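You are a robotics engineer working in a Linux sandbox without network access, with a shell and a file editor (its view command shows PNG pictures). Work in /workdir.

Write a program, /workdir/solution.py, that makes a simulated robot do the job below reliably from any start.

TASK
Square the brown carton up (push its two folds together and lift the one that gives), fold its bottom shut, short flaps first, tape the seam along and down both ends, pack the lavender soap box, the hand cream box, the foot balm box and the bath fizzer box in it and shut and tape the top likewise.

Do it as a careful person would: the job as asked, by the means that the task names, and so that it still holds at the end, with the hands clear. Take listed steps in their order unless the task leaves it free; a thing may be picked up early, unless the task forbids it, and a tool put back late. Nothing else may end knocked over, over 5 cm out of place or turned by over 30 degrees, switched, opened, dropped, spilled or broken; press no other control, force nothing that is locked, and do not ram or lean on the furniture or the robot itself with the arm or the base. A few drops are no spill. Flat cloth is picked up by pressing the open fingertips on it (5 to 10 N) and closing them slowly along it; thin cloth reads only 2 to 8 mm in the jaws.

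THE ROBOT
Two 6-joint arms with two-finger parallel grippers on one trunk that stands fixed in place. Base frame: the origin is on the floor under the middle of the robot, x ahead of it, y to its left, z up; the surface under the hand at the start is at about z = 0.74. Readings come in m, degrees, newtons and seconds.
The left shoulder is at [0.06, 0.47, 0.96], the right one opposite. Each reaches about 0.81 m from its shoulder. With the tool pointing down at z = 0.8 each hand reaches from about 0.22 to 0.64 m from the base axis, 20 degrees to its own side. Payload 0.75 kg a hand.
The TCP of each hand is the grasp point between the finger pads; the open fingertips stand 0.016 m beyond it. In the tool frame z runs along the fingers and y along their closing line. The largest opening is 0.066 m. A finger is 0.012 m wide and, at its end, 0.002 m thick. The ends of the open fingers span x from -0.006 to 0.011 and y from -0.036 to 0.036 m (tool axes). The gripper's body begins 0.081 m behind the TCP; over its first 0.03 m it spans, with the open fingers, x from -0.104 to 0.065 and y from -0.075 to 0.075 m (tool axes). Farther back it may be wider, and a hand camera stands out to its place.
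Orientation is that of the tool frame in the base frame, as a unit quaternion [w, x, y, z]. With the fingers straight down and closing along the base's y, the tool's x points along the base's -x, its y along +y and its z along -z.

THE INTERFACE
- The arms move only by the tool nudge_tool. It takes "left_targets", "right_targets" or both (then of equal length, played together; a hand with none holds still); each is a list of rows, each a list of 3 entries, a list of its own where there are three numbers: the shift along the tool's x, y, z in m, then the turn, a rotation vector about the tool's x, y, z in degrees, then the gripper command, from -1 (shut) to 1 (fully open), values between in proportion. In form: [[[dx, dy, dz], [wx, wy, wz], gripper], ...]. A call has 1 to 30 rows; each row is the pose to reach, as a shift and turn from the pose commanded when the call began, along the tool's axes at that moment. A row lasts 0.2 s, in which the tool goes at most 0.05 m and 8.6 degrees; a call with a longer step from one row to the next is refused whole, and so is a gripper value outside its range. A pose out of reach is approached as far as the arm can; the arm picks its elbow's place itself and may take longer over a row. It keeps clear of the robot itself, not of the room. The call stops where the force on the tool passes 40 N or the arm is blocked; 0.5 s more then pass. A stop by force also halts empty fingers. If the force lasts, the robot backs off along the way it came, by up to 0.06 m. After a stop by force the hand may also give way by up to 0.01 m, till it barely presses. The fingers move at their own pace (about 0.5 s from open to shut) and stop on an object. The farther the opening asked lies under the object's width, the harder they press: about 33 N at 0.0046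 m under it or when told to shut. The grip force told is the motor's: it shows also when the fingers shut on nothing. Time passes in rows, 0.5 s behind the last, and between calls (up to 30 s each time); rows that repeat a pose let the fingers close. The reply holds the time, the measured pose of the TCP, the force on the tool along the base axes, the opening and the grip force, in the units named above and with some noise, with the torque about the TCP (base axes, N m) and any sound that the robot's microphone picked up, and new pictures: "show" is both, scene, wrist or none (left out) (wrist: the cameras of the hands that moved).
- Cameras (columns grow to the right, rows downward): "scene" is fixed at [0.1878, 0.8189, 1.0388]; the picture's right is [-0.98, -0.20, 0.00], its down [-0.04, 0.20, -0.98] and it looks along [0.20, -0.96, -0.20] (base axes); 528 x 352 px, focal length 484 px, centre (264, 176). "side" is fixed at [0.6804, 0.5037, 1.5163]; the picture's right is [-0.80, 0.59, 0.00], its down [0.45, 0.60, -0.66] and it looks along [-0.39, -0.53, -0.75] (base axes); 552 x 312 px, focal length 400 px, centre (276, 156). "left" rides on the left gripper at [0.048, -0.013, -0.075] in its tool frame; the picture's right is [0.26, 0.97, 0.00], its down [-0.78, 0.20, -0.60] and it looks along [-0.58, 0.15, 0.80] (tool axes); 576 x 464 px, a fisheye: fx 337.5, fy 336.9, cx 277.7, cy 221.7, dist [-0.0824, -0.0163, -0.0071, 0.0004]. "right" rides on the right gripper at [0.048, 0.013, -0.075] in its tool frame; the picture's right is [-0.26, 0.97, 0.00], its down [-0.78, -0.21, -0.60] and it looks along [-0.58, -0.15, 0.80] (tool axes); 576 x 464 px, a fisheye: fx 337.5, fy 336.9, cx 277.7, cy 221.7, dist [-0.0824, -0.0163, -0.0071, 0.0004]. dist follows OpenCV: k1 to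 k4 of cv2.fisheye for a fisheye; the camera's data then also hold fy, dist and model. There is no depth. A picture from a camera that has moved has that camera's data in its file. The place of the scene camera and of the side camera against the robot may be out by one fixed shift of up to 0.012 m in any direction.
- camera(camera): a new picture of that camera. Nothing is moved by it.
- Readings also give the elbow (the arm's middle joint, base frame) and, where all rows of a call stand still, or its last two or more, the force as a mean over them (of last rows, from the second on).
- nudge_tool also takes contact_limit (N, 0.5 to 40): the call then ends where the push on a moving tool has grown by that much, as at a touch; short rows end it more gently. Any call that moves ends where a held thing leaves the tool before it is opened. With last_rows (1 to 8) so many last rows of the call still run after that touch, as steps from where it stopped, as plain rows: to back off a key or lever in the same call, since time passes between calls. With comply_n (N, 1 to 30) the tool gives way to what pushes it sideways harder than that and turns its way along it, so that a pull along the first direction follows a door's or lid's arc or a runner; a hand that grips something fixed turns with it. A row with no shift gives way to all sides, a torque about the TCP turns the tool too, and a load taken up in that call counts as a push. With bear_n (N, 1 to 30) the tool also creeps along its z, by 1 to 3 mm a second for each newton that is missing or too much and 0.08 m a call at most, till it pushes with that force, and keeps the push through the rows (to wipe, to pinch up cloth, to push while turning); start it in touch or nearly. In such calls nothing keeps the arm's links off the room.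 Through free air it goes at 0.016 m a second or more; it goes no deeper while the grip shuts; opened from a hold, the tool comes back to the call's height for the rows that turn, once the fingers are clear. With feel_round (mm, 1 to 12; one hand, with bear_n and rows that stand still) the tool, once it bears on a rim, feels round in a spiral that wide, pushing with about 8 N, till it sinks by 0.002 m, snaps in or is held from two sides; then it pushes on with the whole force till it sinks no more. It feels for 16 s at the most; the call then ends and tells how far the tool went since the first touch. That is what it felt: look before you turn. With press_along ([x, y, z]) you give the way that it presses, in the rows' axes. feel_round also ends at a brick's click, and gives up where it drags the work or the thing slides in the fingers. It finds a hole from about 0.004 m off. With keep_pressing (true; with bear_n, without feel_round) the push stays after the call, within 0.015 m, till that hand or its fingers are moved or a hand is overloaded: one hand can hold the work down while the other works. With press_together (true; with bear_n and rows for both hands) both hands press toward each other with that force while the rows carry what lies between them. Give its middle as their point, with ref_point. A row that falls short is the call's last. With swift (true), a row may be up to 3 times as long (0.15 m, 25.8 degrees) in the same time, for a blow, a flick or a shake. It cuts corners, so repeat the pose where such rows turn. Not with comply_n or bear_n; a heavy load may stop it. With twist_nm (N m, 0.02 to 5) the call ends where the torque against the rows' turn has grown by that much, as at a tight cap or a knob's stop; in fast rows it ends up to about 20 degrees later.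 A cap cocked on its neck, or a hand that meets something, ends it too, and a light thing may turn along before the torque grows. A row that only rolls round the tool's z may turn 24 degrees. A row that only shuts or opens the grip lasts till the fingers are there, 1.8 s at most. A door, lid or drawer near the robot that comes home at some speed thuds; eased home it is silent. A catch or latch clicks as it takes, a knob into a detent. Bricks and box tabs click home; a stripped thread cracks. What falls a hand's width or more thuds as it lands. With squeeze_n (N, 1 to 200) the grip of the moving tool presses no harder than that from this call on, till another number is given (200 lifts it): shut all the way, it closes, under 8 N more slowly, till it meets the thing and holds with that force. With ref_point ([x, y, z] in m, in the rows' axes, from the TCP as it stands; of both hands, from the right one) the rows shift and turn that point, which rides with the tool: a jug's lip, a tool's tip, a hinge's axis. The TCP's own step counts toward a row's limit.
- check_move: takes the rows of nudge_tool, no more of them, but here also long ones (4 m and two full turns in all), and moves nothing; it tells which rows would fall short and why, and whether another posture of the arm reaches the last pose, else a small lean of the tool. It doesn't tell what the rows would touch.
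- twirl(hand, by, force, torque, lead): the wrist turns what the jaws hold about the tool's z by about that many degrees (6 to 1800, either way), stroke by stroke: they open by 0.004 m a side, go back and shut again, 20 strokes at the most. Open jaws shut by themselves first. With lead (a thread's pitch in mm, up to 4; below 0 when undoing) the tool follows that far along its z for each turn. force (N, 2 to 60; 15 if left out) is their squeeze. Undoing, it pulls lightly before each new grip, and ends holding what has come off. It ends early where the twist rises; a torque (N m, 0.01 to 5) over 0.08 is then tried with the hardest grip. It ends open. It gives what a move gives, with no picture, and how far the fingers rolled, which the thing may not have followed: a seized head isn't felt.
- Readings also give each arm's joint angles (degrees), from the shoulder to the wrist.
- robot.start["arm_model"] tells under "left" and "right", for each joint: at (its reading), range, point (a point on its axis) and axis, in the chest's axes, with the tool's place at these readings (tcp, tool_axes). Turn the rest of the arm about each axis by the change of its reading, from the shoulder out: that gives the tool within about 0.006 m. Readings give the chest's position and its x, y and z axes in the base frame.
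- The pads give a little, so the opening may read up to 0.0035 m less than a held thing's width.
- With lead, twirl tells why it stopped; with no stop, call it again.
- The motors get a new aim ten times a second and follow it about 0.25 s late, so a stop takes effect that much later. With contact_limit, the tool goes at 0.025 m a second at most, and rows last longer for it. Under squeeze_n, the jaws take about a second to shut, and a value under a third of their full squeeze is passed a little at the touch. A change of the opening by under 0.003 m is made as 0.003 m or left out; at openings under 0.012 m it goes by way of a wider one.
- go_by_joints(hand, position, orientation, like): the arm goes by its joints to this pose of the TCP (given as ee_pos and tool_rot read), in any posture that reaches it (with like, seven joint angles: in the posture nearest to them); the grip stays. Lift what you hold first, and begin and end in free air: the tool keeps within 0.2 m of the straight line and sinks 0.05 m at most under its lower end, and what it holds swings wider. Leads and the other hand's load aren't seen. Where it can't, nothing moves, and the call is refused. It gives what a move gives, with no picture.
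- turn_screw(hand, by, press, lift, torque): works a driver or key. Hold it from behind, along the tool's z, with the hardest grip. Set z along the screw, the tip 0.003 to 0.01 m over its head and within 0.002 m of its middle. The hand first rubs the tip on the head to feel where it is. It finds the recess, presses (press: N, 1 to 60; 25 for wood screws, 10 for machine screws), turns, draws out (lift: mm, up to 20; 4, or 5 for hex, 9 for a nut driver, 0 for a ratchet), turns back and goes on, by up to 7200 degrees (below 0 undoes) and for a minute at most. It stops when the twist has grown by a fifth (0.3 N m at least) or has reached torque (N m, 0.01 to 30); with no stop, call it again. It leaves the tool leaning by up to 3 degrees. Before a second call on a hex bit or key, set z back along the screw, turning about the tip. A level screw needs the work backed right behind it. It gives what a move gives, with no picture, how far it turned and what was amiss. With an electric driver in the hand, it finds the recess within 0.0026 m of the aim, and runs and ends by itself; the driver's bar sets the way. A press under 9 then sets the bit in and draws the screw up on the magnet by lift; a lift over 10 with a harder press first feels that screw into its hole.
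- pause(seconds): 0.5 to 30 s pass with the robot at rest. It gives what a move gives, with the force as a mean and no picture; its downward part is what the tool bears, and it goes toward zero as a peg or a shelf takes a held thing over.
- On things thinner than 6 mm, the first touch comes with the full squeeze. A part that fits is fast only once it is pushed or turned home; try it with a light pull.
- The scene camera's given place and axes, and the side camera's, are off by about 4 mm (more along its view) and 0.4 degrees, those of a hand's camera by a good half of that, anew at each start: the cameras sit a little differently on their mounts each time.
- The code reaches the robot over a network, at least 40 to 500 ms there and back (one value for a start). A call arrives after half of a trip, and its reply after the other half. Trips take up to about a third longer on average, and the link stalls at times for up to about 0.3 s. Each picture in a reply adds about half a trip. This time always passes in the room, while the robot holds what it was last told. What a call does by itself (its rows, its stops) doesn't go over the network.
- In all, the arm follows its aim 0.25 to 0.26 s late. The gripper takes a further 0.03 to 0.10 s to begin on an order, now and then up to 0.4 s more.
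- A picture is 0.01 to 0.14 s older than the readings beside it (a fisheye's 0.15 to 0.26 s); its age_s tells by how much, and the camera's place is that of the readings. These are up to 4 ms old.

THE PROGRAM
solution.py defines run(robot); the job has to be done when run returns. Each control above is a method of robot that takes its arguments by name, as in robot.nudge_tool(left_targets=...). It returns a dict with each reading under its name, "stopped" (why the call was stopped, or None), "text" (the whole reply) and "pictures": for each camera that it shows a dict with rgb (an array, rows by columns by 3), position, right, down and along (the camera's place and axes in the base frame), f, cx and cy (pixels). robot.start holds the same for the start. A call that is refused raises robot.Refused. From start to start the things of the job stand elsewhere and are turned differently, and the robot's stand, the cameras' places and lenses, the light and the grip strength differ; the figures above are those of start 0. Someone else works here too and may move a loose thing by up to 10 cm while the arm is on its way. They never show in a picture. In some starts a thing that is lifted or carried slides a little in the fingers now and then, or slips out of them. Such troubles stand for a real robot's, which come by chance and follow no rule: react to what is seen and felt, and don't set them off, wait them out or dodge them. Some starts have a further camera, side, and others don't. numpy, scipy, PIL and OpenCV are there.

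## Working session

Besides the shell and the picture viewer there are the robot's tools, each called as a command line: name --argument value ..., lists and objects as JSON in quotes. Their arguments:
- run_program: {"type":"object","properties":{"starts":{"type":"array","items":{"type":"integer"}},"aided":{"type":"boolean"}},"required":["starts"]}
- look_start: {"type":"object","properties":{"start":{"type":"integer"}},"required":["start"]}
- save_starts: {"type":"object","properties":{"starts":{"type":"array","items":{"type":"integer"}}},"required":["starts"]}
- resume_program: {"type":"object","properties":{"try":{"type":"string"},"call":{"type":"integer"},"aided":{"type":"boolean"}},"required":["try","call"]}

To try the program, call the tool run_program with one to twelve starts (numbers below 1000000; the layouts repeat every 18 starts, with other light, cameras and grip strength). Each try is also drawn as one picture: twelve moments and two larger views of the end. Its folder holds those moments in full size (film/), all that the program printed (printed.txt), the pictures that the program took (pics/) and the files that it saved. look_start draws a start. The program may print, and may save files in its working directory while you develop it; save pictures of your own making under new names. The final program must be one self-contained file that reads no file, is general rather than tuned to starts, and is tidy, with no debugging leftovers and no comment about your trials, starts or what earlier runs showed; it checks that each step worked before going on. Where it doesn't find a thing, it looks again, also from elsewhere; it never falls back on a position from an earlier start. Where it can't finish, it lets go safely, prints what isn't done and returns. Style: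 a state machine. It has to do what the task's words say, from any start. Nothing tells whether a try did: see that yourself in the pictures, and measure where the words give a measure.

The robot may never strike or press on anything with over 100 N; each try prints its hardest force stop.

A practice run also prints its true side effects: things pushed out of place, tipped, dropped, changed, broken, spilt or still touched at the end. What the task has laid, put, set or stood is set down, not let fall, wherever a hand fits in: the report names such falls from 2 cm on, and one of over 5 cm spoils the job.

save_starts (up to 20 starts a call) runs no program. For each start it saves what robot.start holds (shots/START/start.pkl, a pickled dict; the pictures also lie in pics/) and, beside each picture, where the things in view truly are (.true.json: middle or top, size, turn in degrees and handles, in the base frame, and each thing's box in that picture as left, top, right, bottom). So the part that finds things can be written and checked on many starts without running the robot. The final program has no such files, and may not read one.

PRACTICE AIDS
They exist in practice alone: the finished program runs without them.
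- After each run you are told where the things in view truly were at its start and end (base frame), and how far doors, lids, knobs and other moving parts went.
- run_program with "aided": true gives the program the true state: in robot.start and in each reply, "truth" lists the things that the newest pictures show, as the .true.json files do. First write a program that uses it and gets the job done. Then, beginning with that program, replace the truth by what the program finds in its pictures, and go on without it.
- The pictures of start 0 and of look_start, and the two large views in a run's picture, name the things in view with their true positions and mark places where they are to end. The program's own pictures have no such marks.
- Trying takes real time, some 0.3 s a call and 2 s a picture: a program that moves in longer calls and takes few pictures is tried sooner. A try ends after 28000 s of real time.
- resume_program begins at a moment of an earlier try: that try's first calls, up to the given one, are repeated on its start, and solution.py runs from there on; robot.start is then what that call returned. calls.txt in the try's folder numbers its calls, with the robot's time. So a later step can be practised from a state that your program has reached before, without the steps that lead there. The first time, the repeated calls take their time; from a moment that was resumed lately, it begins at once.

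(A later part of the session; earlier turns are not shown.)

View /workdir/runs/121_start86/film.png

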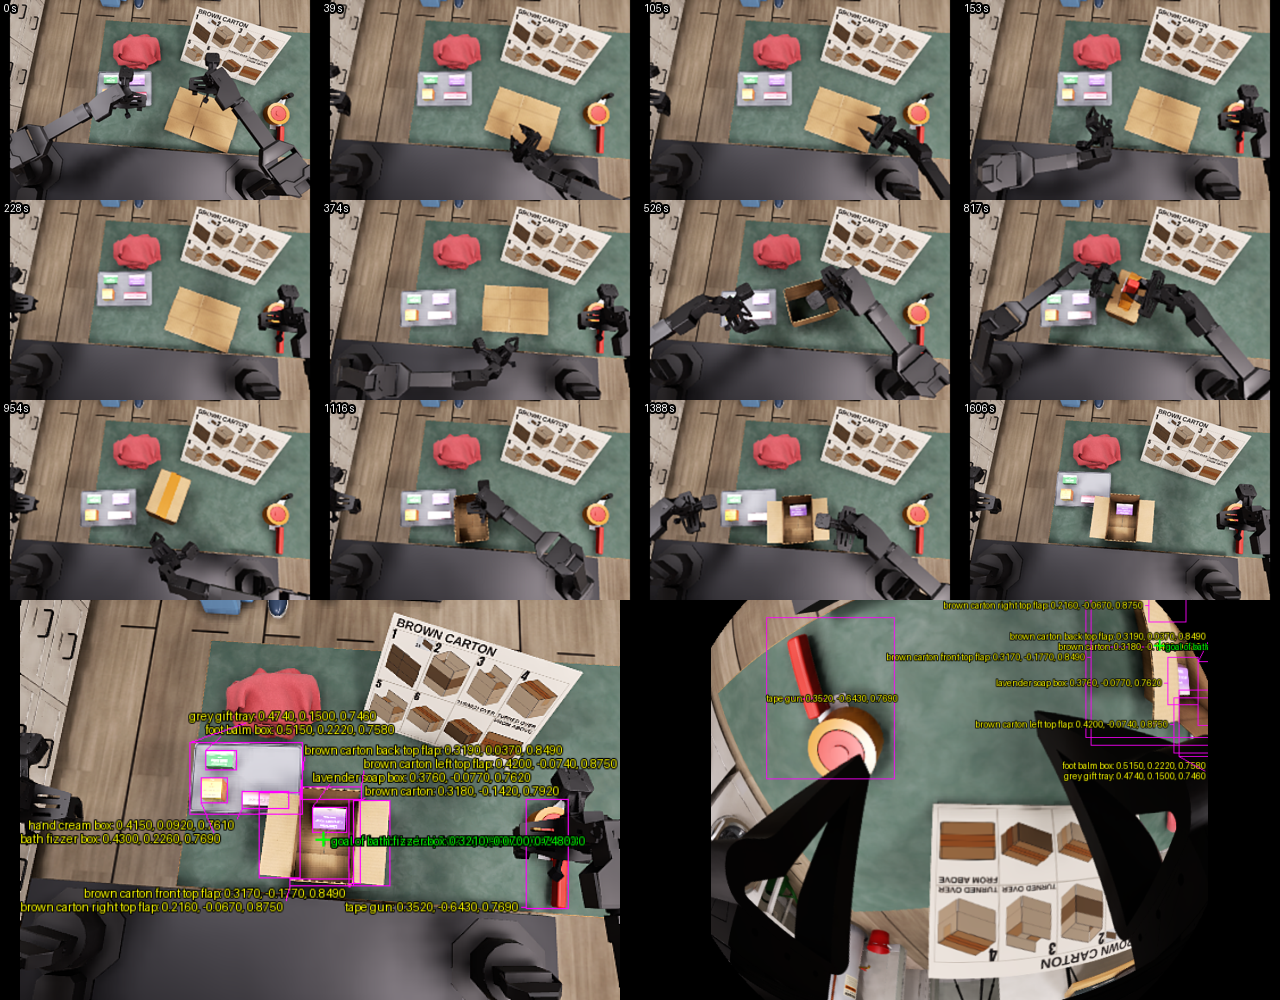

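```bash
cd /workdir && wc -l src/*.py && cat src/80_job.py
```

```text
   188 src/10_geometry.py
   285 src/20_motion.py
   172 src/25_space.py
   251 src/30_camera.py
   104 src/40_flat.py
    42 src/45_table.py
   106 src/50_views.py
   155 src/60_carton.py
   196 src/61_touches.py
   124 src/62_boxes.py
   356 src/65_gun.py
   493 src/70_bench.py
   587 src/80_job.py
  3059 total


# ----------------------------------------------------------------- the job

SQUARING_PLACE, CREASING_PLACE = on_table(0.39, -0.05, -90), on_table(0.38, -0.1, 110)
BOTTOM_PLACE, TOP_PLACE = on_table(0.395, -0.08, 167), on_table(0.385, -0.11, 158)
SQUARING, BOTTOM, TOP = "squaring the carton", "shutting and taping the bottom", "shutting and taping the top"
GUN_BACK, TRAY_BACK = "putting the tape gun back", "putting the tray back"
MOST_FAILURES, MOST_VISITS = 3, 12


class Job(Workbench):
    """The state machine. Each state is a method that returns the name of the next one, or raises Trouble."""

    def __init__(self, robot):
        super().__init__(robot)
        self.stroke = self.creased = None
        self.to_do = [SQUARING, BOTTOM, *BOXES, TOP, GUN_BACK, TRAY_BACK]
        self.visits, self.failures = Counter(), Counter()

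    def step(self, state):
        print(state.replace("_", " "))
        self.visits[state] += 1
        try:
            following = getattr(self, state)()
        except Exception as trouble:
            print("  failed:", trouble)
            self.failures[state] += 1
            following = "draw_back"
        return "give_up" if self.failures[state] > MOST_FAILURES or self.visits[following] > MOST_VISITS else following

    def done(self, part):
        self.to_do = [other for other in self.to_do if other != part]

    def survey(self):
        """Look over the table from high up and find the flat carton and the tray roughly."""
        self.views, self.sightings = [], []
        self.left.gains = self.right.gains = None
        aside = (0, 0.05, -0.025)[(self.visits["survey"] - 1) % 3]
        for x, *ys, tilt in ((0.28, 0.16, -0.2, -20), (0.255, 0.11, -0.2, -38), (0.28, 0.44, -0.48, -20)):
            self.move(*[Pose((x, y + aside, 1.08), aim(0, tilt)) for y in ys], speed=0.2)
            self.views += [self.look(hand) for hand in HANDS]
        (self.flat, flat_score), (self.tray, tray_score) = (max(map(spot, self.views), key=lambda found: found[1])
                                                            for spot in (spot_flat, spot_tray))
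        expect(min(flat_score, tray_score) > 0.25, "the flat carton or the tray does not show")
        self.table = Table(self.views, [self.flat @ corners_of(*FLAT_BLOCK), self.tray @ TRAY_SHAPE])
        return "calibrate"

    def calibrate(self):
        """Learn how far the motors' readings are out: the right arm's from the flat carton, the left's
        from the tray."""
        expect(self.sight("right", "flat", 9) > 4, "the right camera cannot make out the flat carton")
        expect(self.sight("left", "tray", 9) > 4, "the left camera cannot make out the tray")
        self.learn()
        expect(all(sum(s.hand == hand for s in self.sightings) > 4 for hand in HANDS), "the sightings do not agree")
        return "take_stock"

    def take_stock(self):
        """Find the tape gun and the boxes, and map the free part of the table."""
        self.find_gun([view for view in self.views if view.hand == "right"])
        self.table = Table(self.views, [self.flat @ corners_of(*FLAT_BLOCK), self.tray @ TRAY_SHAPE]
                           + [self.gun @ corners_of(*part) for part in GUN_PARTS])
        self.find_boxes([view for view in self.views if view.hand == "left"][-5:], list(BOXES))
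        self.tray_home = self.tray_home or self.tray
        return "clear_tray"

    def packing_place(self):
        """The best place to pack in: well on the table, and as far from the left shoulder as that hand reaches
        down into it."""
        x = max(0.32, self.table.outline[:, 0, 0].min() + 0.055)
        return on_table(x, SHOULDER["left"][1] - np.sqrt(0.54 ** 2 - (x - SHOULDER["left"][0]) ** 2), 188)

    def picking_ease(self, boxes, rim):
        """How well boxes at these places can be picked up beside the carton with its long flaps spread."""
        blocks, ease = Carton(rim, ON_BOTTOM, (-75, 0, -75, 0)).blocks(), 1
        for name, place in boxes.items():
            ease = ease and min(ease, max(self.ease(plan, "carton", "tray", *BOXES, besides=blocks)
                                          for plan in picking_plans(place, BOXES[name])))
        return ease

    def clear_tray(self):
        """Slide the tray to the left, out of the carton's way."""
        def room(tray):
            boxes = {name: tray @ self.tray.inv() @ place for name, place in self.boxes.items()}
            value = min(self.clearance(tray @ block_points(*TRAY_BLOCK), "tray", *BOXES) / 0.02,
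                        (self.table.depth([tray.p]) - 0.055) / 0.03,
                        (self.table.depth([place.p for place in boxes.values()]) + 0.015) / 0.02)
            return value > 0 and min(value, self.picking_ease(boxes, standing(self.packing_place(), ON_BOTTOM)))

        x, y = self.tray.p[:2]
        goals = [on_table(a, b, self.tray.yaw) for b in np.arange(0.34, y + 0.04, -0.015)
                 for a in sorted(np.arange(0.34, 0.52, 0.02), key=lambda a: abs(a - np.clip(x, 0.38, 0.44)))]
        goal = easiest(goals, room)
        if goal:
            self.forget("tray")
            self.slide_tray(goal)
            self.find_tray_and_boxes()
        return "align_flat"

    def squaring_ease(self, flat):
        opened = Carton(flat @ lying(0), ON_FLAPS)
        room = min(self.clearance(flat @ block_points(*FLAT_BLOCK), "carton") / 0.015,
                   self.table.depth(flat @ [(NEAR_FOLD, 0, 0), (FAR_FOLD, 0, 0)]) / 0.01 - 7)
        ease = room > 0 and min(room, self.ease(squaring_plan(flat) + straightening_plan(flat, 40), "carton"))
        plans = pinching_plans(opened, ["right"], [0],
                               swinging_up(opened, CREASING_PLACE @ Pose(R=rot_z(180))), SWING_BEND)
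        return ease and min(ease, max((self.ease(plan, "carton") for plan in plans), default=0))

    def align_flat(self):
        """Drag the flat carton to where both hands can work on its folds."""
        places = [moved(SQUARING_PLACE, x, y, yaw) for x in np.arange(-0.09, 0.12, 0.015)
                  for y in np.arange(-0.135, 0.1, 0.015)
                  for yaw in (0, -10, 10, -20, 20)]
        goal = easiest(by_distance(places, SQUARING_PLACE), self.squaring_ease)
        expect(goal, "there is no room to square the carton")
        if self.squaring_ease(self.flat) < 0.5 * self.squaring_ease(goal):
            way = slide_way(self.flat, goal, lambda place: self.clearance(place @ block_points(*FLAT_BLOCK), "carton"))
            expect(way, "there is no way to drag the flat carton")
            spots = {"left": [(-0.03, 0, FLAT_TOP), (-0.07, -0.04, FLAT_TOP - 0.003)], "right": [(0.17, 0, FLAT_TOP)]}
            axes = {hand: [aim(SIDE[hand] * heading, tilt, roll)
                           for tilt, heading, roll in product((25, 12, 35), (70, 40, 90), (180, 90, -90))]
                    for hand in HANDS}
            self.forget("flat")
            if self.slide([self.flat] + way, {hand: product(spots[hand], axes[hand]) for hand in HANDS}, 9, "carton"):
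                self.flat = goal
            else:
                way = [Pose(place.p + (place.R - self.flat.R) @ FLAT_MIDDLE, self.flat.R)
                       for place in [self.flat] + way[:9]]
                expect(self.slide(way, {"right": product([FLAT_MIDDLE], axes["right"])}, 11, "carton"),
                       "the flat carton is out of reach")
                self.flat = way[-1]
        return "sight_flat"

    def sight_flat(self):
        """Let both cameras see the flat carton, which also ties the two arms' errors together."""
        self.park("left")
        found = [self.sight(hand, "flat", 3) for hand in HANDS[::-1]]
        expect(found[0], "the flat carton does not show")
        self.learn()
        return "open_flat" if found[1] and self.squaring_ease(self.flat) > 0 else "align_flat"

    def open_flat(self):
        """Push the two folds together and lift the far one, which gives."""
        flat, force = self.flat, 6 + 4 * self.visits["open_flat"]
        self.take_up(squaring_plan(flat), (SHUT, OPEN))
        self.move(backstop(flat, -0.109, 0.02), poke(flat, 0.248, 0.02), speed=0.06)
        self.settle(*HANDS)
        self.move(backstop(flat, -0.109, 0.0025, 0, 4), poke(flat, 0.248, 0.007, 0, 7), speed=0.025)
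        beside = self.eased("left", flat, 10)
        touches = backstop(beside, -0.09, 0.0025, 10, 4), poke(flat, 0.248, 0.007, 3, 7)
        self.move(*touches, speed=0.02)
        near, far = ((flat.inv() @ (self.arms[hand].pose @ touch.point))[0] for hand, touch in zip(HANDS, touches))
        expect(abs(far - near - 0.337) < 0.012, "the fingers are not on both folds")
        self.move(backstop(beside, near, 0.0025, max(0.7 * force, 10), 5), poke(flat, far - 0.001, 0.025, force, 1),
                  speed=0.03, hold=1)
        self.move(backstop(beside, near, 0.0025, force / 2, 4),
                  [lift_fold(flat, near, a, force) for a in (25, 45, 65, 90)], speed=0.04)
        self.move(backstop(beside, near, 0.0025, 0, 3),
                  [lift_fold(flat, near, a, 2) for a in (75, 60, 45, 33)], speed=0.06)
        self.move(backstop(flat, near - 0.04, 0.05),
                  lift_fold(flat, near, 33, 0).shifted(flat.R @ (0.03, 0, 0.05)), speed=0.08)
        self.carton = half_open(flat @ Pose((near - NEAR_FOLD, 0, 0)))
        self.find_carton(skew=12)
        expect(self.carton.skew < 76, "the carton is still flat")
        return "straighten"

    def straighten(self):
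        """Bend the walls well past square, so that they spring back to it."""
        flat, first = self.carton.rim @ lying(self.carton.skew).inv(), np.clip(88 - self.carton.skew, 15, 80)
        self.take_up(straightening_plan(flat, first), (SHUT, OPEN))
        self.move(backstop(flat, -0.112, 0.004), straddle(flat, NEAR_FOLD, first, back=0.024), speed=0.05)
        beside = self.eased("left", flat, 3)
        self.move(backstop(beside, NEAR_FOLD, 0.0025, 2, 4), speed=0.025)
        stages = [(angle, 7, 3) for angle in np.linspace(first + 6, 85, 4)] + [(94, 8, 5)]
        self.move(backstop(beside, NEAR_FOLD, 0.0025, 5, 4),
                  [straddle(flat, NEAR_FOLD, *stage) for stage in stages], speed=0.06)
        flat = flat.shifted(0, 0, self.right.miss(straddle(flat, NEAR_FOLD, 94))[2])
        self.move(right=straddle(flat, NEAR_FOLD, 94, 7, 18), speed=0.03)
        self.move([backstop(flat, x, z) for x, z in RETREAT], speed=0.12)
        angle = 94
        for stages in (((100, 5, 18), (112, 3, 16)),) + (((124, 1, 12), (136, 1, 12)),) * 3:
            flat = flat.shifted(self.right.miss(straddle(flat, NEAR_FOLD, angle)) * (1, 1, 0))
            self.move(right=[straddle(flat, NEAR_FOLD, max(a, angle), *forces) for a, *forces in stages], speed=0.05)
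            height = (flat.inv() @ (self.right.pose @ UPPER_FINGER))[2] - 2 * BOARD
            angle = max(180 - np.degrees(np.arcsin(min(1, height / WIDTH))), 104)
            if angle > 132:
                break
        self.wait(4)
        flat = flat.shifted(self.right.miss(straddle(flat, NEAR_FOLD, angle)) * (1, 1, 0))
        self.move(right=[straddle(flat, NEAR_FOLD, a, 0, 2) for a in (125, 112, 100, 88)]
                  + [straddle(flat, NEAR_FOLD, 86, up=0.06)], speed=0.05)
        self.carton = Carton(on_table(*flat.p[:2], flat.yaw) @ lying(0), ON_FLAPS)
        self.find_carton(10, [self.carton.skewed(skew) for skew in (25, 50)])
        expect(abs(self.carton.skew) < 9, "the carton is not square yet")
        return "stand_up"

    def stand_up(self):
        """Swing the lying carton up by a flap, bottom upward."""
        carton = self.carton
        self.done(SQUARING)
        for yaw, y, x in product((-70, -90), (-0.1, -0.14, -0.06, -0.19), (0.38, 0.35, 0.42)):
            rims = swinging_up(carton, on_table(x, y, yaw))
            if (self.carton_room(rims[-1]) > 0.5
                and all(self.clearance(carton.at(rim).points(), "carton") > 0.01 for rim in rims[2:])
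                    and self.pinch(["right"], [0], rims, SWING_BEND)):
                self.find_carton()
                return "fold_short_flaps"
        raise Trouble("the lying carton is out of reach")

    def turning_ease(self, carton):
        shut = Carton(carton.rim, carton.depth, [90] * 4)
        swept = np.vstack([shut.at(flipped(shut, angle, 0.02)).points() for angle in (45, 90, 135)])
        room = self.clearance(swept, "carton") / 0.015
        return room > 0 and min(room, self.ease(flipping_plan(shut), "carton"))

    def closing_ease(self, carton):
        """For the bottom: long flaps, tape and turning over.

        For the top, where it cannot be moved in between: all flaps and tape."""
        plan = folding_plan(carton.rim, carton.outermost()) + taping_plan(carton.rim)
        if carton.depth == ON_BOTTOM:
            return self.ease(creasing_plan(carton) + plan, "carton")
        ease = self.ease(plan, "carton")
        return ease and min(ease, self.turning_ease(carton))

    def fold_short_flaps(self):
        """Fold both short flaps in and crease them, so that they stay down."""
        if self.carton.depth == ON_FLAPS:
            self.place_carton(lambda carton: self.ease(creasing_plan(carton), "carton"), CREASING_PLACE)
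        else:
            self.place_carton(self.closing_ease, TOP_PLACE)
        carton = self.carton
        self.take_up(creasing_plan(carton), (0.054, 0.054))
        self.work(crease, carton, (0, 0.055, 0.054, 0.015), speed=0.06)
        self.settle(*HANDS, within=0.003)
        self.work(crease, carton, *[(angle, radius, 0.054, 0, force) for angle, radius, force in (
            (0, 0.055, 0), (20, 0.052, 2), (45, 0.048, 3), (70, 0.044, 5), (90, 0.04, 6), (110, 0.038, 6))], speed=0.05)
        for angle, opening in ((130, 0.036), (145, 0.028), (155, 0.022)):
            self.work(crease, carton, (angle, 0.036, opening, 0, 7), opening=opening, speed=0.02, hold=2, squeeze_n=15)
        self.wait(5)
        self.work(crease, carton, (130, 0.036, 0.054), (90, 0.04, 0.054), (50, 0.05, 0.054, 0.02), opening=0.054,
                  speed=0.06, squeeze_n=200)
        self.rise(*HANDS, height=0.045)
        self.carton.angles[1::2] = 90
        self.find_carton()
        expect(self.carton.rim.gap(carton.rim)[0] < 0.035, "the carton has slid away from under the fingers")
        self.creased = carton.depth
        return "bend_long_flaps"

    def bend_long_flaps(self):
        """Break in the creases of upright long flaps one at a time; pushed against each other, only the
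        weaker would give."""
        if self.carton.depth == ON_FLAPS:
            self.place_carton(self.closing_ease, BOTTOM_PLACE)
< truncated lines 269-285 >
...im, (first, 0.055, 0.015), speed=0.06)
        self.settle(*HANDS, within=0.003)
        self.work(fold, rim,
                  *[(angle, np.interp(angle, (35, 90), (0.055, 0.043)), 0, np.interp(angle, (-60, 35, 90), (0, 4, 8)))
                               for angle in np.linspace(first + 10, 90, 8)], speed=0.05)
        expect(all(self.arms[hand].miss(fold(rim, hand, 90, 0.043))[2] < 0.012 for hand in HANDS),
               "the long flaps do not go down")
        self.move([hold_seam(rim, *stage) for stage in ((0, 7, 7), (42, 7, 7), (42, 0, 15))], turn=20, hold=1)
        self.left.holds, self.left.source = "flaps", hold_seam(rim, 42, 0, 15)
        expect(self.left.miss(self.left.source)[2] > -0.016, "the left hand is not on the flaps")
        self.carton.angles[::2] = 90
        self.move(right=[fold(rim, "right", 90, 0.04, 0.01),
                         fold(rim, "right", 90, 0.04, 0.06).shifted(rim.R @ (0, 0.04, 0))], speed=0.06)
        return "fetch_gun"

    def fetch_gun(self):
        """Measure the carton under the left hand and take the tape gun."""
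        self.find_carton()
        rim = self.carton.rim
        expect(np.abs(rim.inv() @ self.left.source.at - hold_seam(Pose(), 42, 0, 0).at).max() < 0.025,
               "the carton has shifted")
        expect(best_track(self.left, [hold_down(rim, 0.06), hold_down(rim, 0)], -0.9),
               "the carton stands too far from the left hand")
        self.take_gun()
        return "tape" if self.right.has_grip() and measure_hold(self.look("right"), self.right.pose) else "retake_gun"

    def retake_gun(self):
        """The gun has slipped in the fingers or out of them: take it afresh."""
        self.empty_hand("right")
        self.restore_gun()
        return "fetch_gun"

    def tape(self):
        """Lead the gun up the far wall and along the seam."""
        rim = self.carton.rim
        self.move(self.left.source, speed=0.05)
        self.go("right", taping_plan(rim)[0][2])
        hold = measure_hold(self.look("right"), self.right.pose)
        if not hold:
            return "retake_gun"
        stroke = self.stroke = Stroke(self, rim, hold, (-0.15, 0, -0.02, 9, 0, 0))
        stroke.climb(0.003)
        stroke.run((-0.094, -0.004, 0.032, TOP_LEAN, 0, 0))
        stroke.correct(0.003)
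        x = -0.087 + stroke.trail()
        stroke.run((x - 0.006, -0.004, 0.032, TOP_LEAN, 0, 0), (x, -0.004, SEAM, TOP_LEAN, 2, -6))
        stroke.roll(-0.005, x + 0.024, -0.036, -0.01)
        self.rise("left", height=0.075)
        self.move([hold_down(rim, 0.06), hold_down(rim, 0, 3), hold_down(rim, 0, 16)], speed=0.06, hold=1)
        stroke.roll(-0.008, 0.026, 0.06)
        stroke.expect_whole("the seam")
        return "tape_end"

    def tape_end(self):
        """Lead the gun over the near edge, down that wall, and tip it back, which cuts the tape."""
        stroke = self.stroke
        height = stroke.station[2]
        stroke.run((0.09, -0.008, height, TOP_LEAN, 1, -7), (0.094, -0.008, height + 0.018, 8, 0, 0))
        stroke.lean_over((0.094, -0.01, height + 0.022, EDGE_LEAN, 0, 0))
        stroke.correct()
        stroke.feel_top()
        if stroke.hears("snap"):
            stroke.lay("the near edge", (0.07, -0.01, SEAM, EDGE_LEAN, 0, -5))
        stroke.feel_edge(-0.01, self.carton.skew)
        stroke.descend(-0.008)
        stroke.cut()
        self.done(BOTTOM if self.carton.depth == ON_FLAPS else TOP)
        return "return_gun"

    def return_gun(self):
        """Put the tape gun away and let go of the carton."""
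        self.end_stroke()
        self.empty_hand("right")
        self.rise("left")
        self.left.holds = None
        return "check_tape"

    def check_tape(self):
        """See that the tape holds the flaps down by itself, lies on the seam and runs down both ends."""
        part = BOTTOM if self.carton.depth == ON_FLAPS else TOP
        for _ in range(2):
            views = self.find_carton(guesses=[Carton(self.carton.rim, self.carton.depth, (45, 90) * 2)])
            rim = self.carton.rim
            self.park("left")
            if shows_tape(views, rim) and all(self.end_is_taped(moved(rim, 0, 0, turn)) for turn in (180, 0)):
                return "turn_over" if part == BOTTOM else "clear_carton"
        self.to_do.append(part)
        raise Trouble("the tape does not run along the seam and down both ends")

    def end_stroke(self):
        stroke, self.stroke = self.stroke, None
        if stroke:
            stroke.leave()

    def turn_over(self):
        """Squeeze the carton between the hands and turn it onto its taped bottom, also from where it
        stands on its end."""
        if self.carton.stands() and not self.turning_ease(self.carton):
            self.place_carton(self.turning_ease, BOTTOM_PLACE)
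        first = 0 if self.carton.stands() else 90
        carton = Carton(flipped(self.carton, -first, 0), ON_FLAPS, [90] * 4)
        self.take_up(flipping_plan(carton, first), (SHUT, OPEN))
        self.settle(*HANDS)
        self.work(flip, carton, (first, 0), (first, 0, 0, 8), speed=0.03, hold=1)
        self.heard = ""
        for last in range(first + 45, 181, 45):
            self.work(flip, carton, *[(angle, 0.02, 0, 8) for angle in np.linspace(last - 45, last, 5)],
                      speed=0.08, turn=25)
            if "thud" in self.heard:
                self.work(flip, carton, (last, 0.02, 0.04), speed=0.05)
                break
        else:
            self.work(flip, carton, (180, -0.002, 0, 8), speed=0.04, hold=1)
            self.work(flip, carton, (180, 0, 0.04), speed=0.05)
        self.carton, *others = carton.turnings()
        self.find_carton(guesses=others)
        return "spread_flaps" if self.carton.depth == ON_BOTTOM else "turn_over"

    def packing_ease(self, carton):
        rim = carton.rim
        swept = np.vstack([Carton(rim, ON_BOTTOM, (angle, 0) * 2).points() for angle in (-90, -120, -150)])
        ease = max(0, self.clearance(swept, "carton") / 0.015)
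        ease = ease and min(ease, self.ease(packing_plan(rim) + spreading_plan(rim), "carton"))
        return ease and min(ease, self.picking_ease(self.boxes, rim))

    def spread_flaps(self):
        """Bend the long top flaps outward, to make room for the hand."""
        self.place_carton(self.packing_ease, self.packing_place(), range(-70, 41, 10))
        rim = self.carton.rim
        self.take_up(spreading_plan(rim), (OPEN, OPEN))
        self.settle(*HANDS, within=0.003)
        self.work(spread, rim, (0, 0.05, 0.012), speed=0.04)
        self.work(spread, rim, *[(angle, 0.05, 0, min(angle / 30, 4)) for angle in range(10, 151, 20)], speed=0.05)
        self.work(spread, rim, *[(angle,) for angle in range(130, 49, -20)], speed=0.06)
        self.rise(*HANDS, height=0.08)
        self.carton.angles[::2] = -80
        self.find_carton()
        expect(max(self.carton.angles[::2]) < -60, "the long flaps stand in the way")
        return "pick_box"

    def pick_box(self):
        """Take the next box from the tray."""
        name = next(name for name in BOXES if name in self.boxes)
        box, arm, seat = BOXES[name], self.left, box_seat(self.carton.rim, BOXES[name])
        self.park("right")
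        for _ in range(3):
            plans = sorted(picking_plans(self.boxes[name], box), key=lambda plan: plan[0][2][1].gap(seat)[1])
            plan = easiest(plans, lambda plan: 3 * self.ease(plan, name, "tray"))
            if not plan:
                self.find_tray_and_boxes()
                continue
            self.go("left", plan[0][2], OPEN)
            place, score = match_top([self.look("left")], box, self.boxes[name], 0.012, range(-6, 7, 2))
            if is_sure(place, score, self.boxes[name], 0.007):
                break
            self.find_boxes([], [name])
        else:
            raise Trouble(f"the hand cannot be brought over the {name}")
        grasp = place @ self.boxes[name].inv() @ plan[0][2][1]
        self.move(grasp.shifted(0, 0, 0.03), speed=0.06, opening=box_opening(box))
        self.settle("left")
        self.move(grasp, speed=0.04)
        self.settle("left")
        self.grip("left", SHUT, 7, squeeze_n=12)
        expect(abs(arm.width - box.size[1]) < 0.006, f"the fingers are not on the {name}")
        arm.holds, arm.load, arm.source = name, box_grasp(box).inv() @ block_points(*box_block(box)), grasp
        self.boxes[name] = place
        self.move(grasp.shifted(0, 0, 0.08), speed=0.08, hold=1)
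        expect(arm.has_grip(), f"the {name} has slipped out of the fingers")
        return "set_box"

    def set_box(self):
        """Set the box in the hand down in the carton."""
        arm = self.left
        name, seat = arm.holds, box_seat(self.carton.rim, BOXES[arm.holds])
        self.go("left", [seat.shifted(0, 0, 0.12), seat])
        self.settle("left", within=0.003)
        self.move(seat.shifted(0, 0, 0.04), speed=0.06)
        self.settle("left", within=0.003)
        self.lead(seat.shifted(0, 0, -0.002), speed=0.025, hold=1, contact_limit=12)
        expect(arm.pose.p[2] < seat.p[2] + 0.018, f"the {name} does not come down to the carton's floor")
        self.grip("left", arm.width + 0.009, 3, squeeze_n=200)
        arm.holds, arm.load = None, NO_LOAD
        del self.boxes[name]
        self.done(name)
        self.rise("left", height=0.12)
        if self.boxes:
            return "pick_box"
        self.find_carton()
        return "fold_short_flaps"

    def clear_carton(self):
        """Slide the finished carton away from where the tray belongs."""
        carton, home = self.carton, Block(self.tray_home, *TRAY_BLOCK)

        def room(rim):
            return min(self.carton_room(rim), home.distance(carton.at(rim).points()) / 0.025)

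        if room(carton.rim) < 0.5:
            shifts = sorted(product(np.arange(-0.04, 0.13, 0.02), np.arange(-0.26, 0, 0.02), [0]), key=np.linalg.norm)
            goal = easiest((carton.rim.shifted(shift) for shift in shifts), room)
            expect(goal, "there is no room for the finished carton")
            grips = product([(0, 0, BOARD)],
                            [aim(heading, 20, roll) for heading in (60, 30, 90) for roll in (180, 90, -90)])
            expect(self.slide([carton.rim.toward(goal, t) for t in (0, 0.5, 1)], {"right": grips}, 11, "carton"),
                   "the carton is out of reach")
            self.carton = carton.at(goal)
            self.find_carton()
        return "check_gun"

    def check_gun(self):
        """See that the tape gun lies where it was taken from, and lay it there if not."""
        self.restore_gun()
        self.done(GUN_BACK)
        return "return_tray"

    def return_tray(self):
        """Slide the tray back to where it stood."""
        for _ in range(3):
            self.find_tray(self.inspect("left", self.tray @ TRAY_SHAPE, 2))
            if self.tray.gap(self.tray_home)[0] < 0.025:
                self.done(TRAY_BACK)
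                return "finish"
            self.slide_tray(Pose(self.tray_home.p, self.tray.R))
        raise Trouble("the tray is not back in its place")

    def finish(self):
        """Take the hands clear."""
        for hand in HANDS:
            self.park(hand)
        return None

    # When a step has gone wrong.

    def empty_hand(self, hand):
        """Put back what a hand holds; if it has lost that, look for it."""
        arm = self.arms[hand]
        name = arm.holds
        if arm.has_grip():
            self.put_back(hand)
            return
        arm.holds, arm.load, below = None, NO_LOAD, on_table(*arm.pose.p[:2], self.gun.yaw)
        self.grip(hand, OPEN, 2, squeeze_n=200)
        if name == "tape gun":
            self.gun = below
        elif np.all(np.abs(self.carton.rim.inv() @ below.p)[:2] < BODY[:2] - 0.02):
            del self.boxes[name]
            self.done(name)
        else:
            self.find_boxes(self.inspect(hand, below @ TRAY_SHAPE, 3), [name])

    def draw_back(self):
        """Let go of the carton, get the hands into free air and empty them."""
        with suppress(Trouble):
            self.end_stroke()
        for hand, arm in self.arms.items():
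            if arm.holds == "flaps":
                arm.holds = None
            if not arm.holds and arm.opening < 0.04 and arm.width > 0.001:
                self.grip(hand, 0.05, 3, squeeze_n=200)
            with suppress(Trouble):
                self.move(**{hand: [arm.pose, arm.pose @ Pose((0, 0, 0 if arm.holds else -0.02))]}, speed=0.06)
            with suppress(Trouble):
                self.rise(hand, height=np.clip(1.0 - arm.pose.p[2], 0.02, 0.1))
        for hand, arm in self.arms.items():
            if arm.holds:
                self.empty_hand(hand)
        return "look_again"

    def look_again(self):
        """See how the carton stands now and go on from there."""
        if self.tray_home is None:
            return "survey"
        if SQUARING in self.to_do:
            self.carton = self.carton or half_open(self.flat)
            self.forget("flat")
            self.park("left")
            if self.sight("right", "flat", 2):
                self.carton = None
                self.learn()
                self.find_tray_and_boxes()
                return "align_flat" if self.tray.gap(self.tray_home)[0] > 0.04 else "clear_tray"
        views = self.find_carton(12 if SQUARING in self.to_do else 3, self.carton.mishaps(BOTTOM not in self.to_do))
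        is_open = (BOTTOM if self.carton.depth == ON_FLAPS else TOP) in self.to_do
        if is_open and self.carton.stands():
            if self.creased == self.carton.depth:
                self.carton.angles[1::2] = 90
            self.carton = self.carton.sort_flaps(views)
        if not self.gun_is_home():
            self.restore_gun()
        carton, long_flaps = self.carton, self.carton.angles[::2]
        if carton.depth == ON_FLAPS and not is_open:
            return "turn_over"
        if not carton.stands():
            return "straighten" if abs(carton.skew) > 9 else "stand_up"
        if carton.depth == ON_BOTTOM and self.boxes:
            self.find_tray_and_boxes()
            return "pick_box" if max(long_flaps) < -60 else "spread_flaps"
        if is_open:
            return "bend_long_flaps" if self.creased == carton.depth else "fold_short_flaps"
        return "clear_carton"

    def give_up(self):
        """Leave things as safe and tidy as can be, and tell what is not done."""
        tidying = (self.check_gun, self.return_tray) if self.tray_home else ()
        for state in (self.draw_back, *tidying, self.finish):
            with suppress(Exception):
                state()
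        print("Not done:", "; ".join(f"packing the {part}" if part in BOXES else part for part in self.to_do)
              or "taking the hands clear")
        return None


def run(robot):
    job, state = Job(robot), "survey"
    while state:
        state = job.step(state)
```

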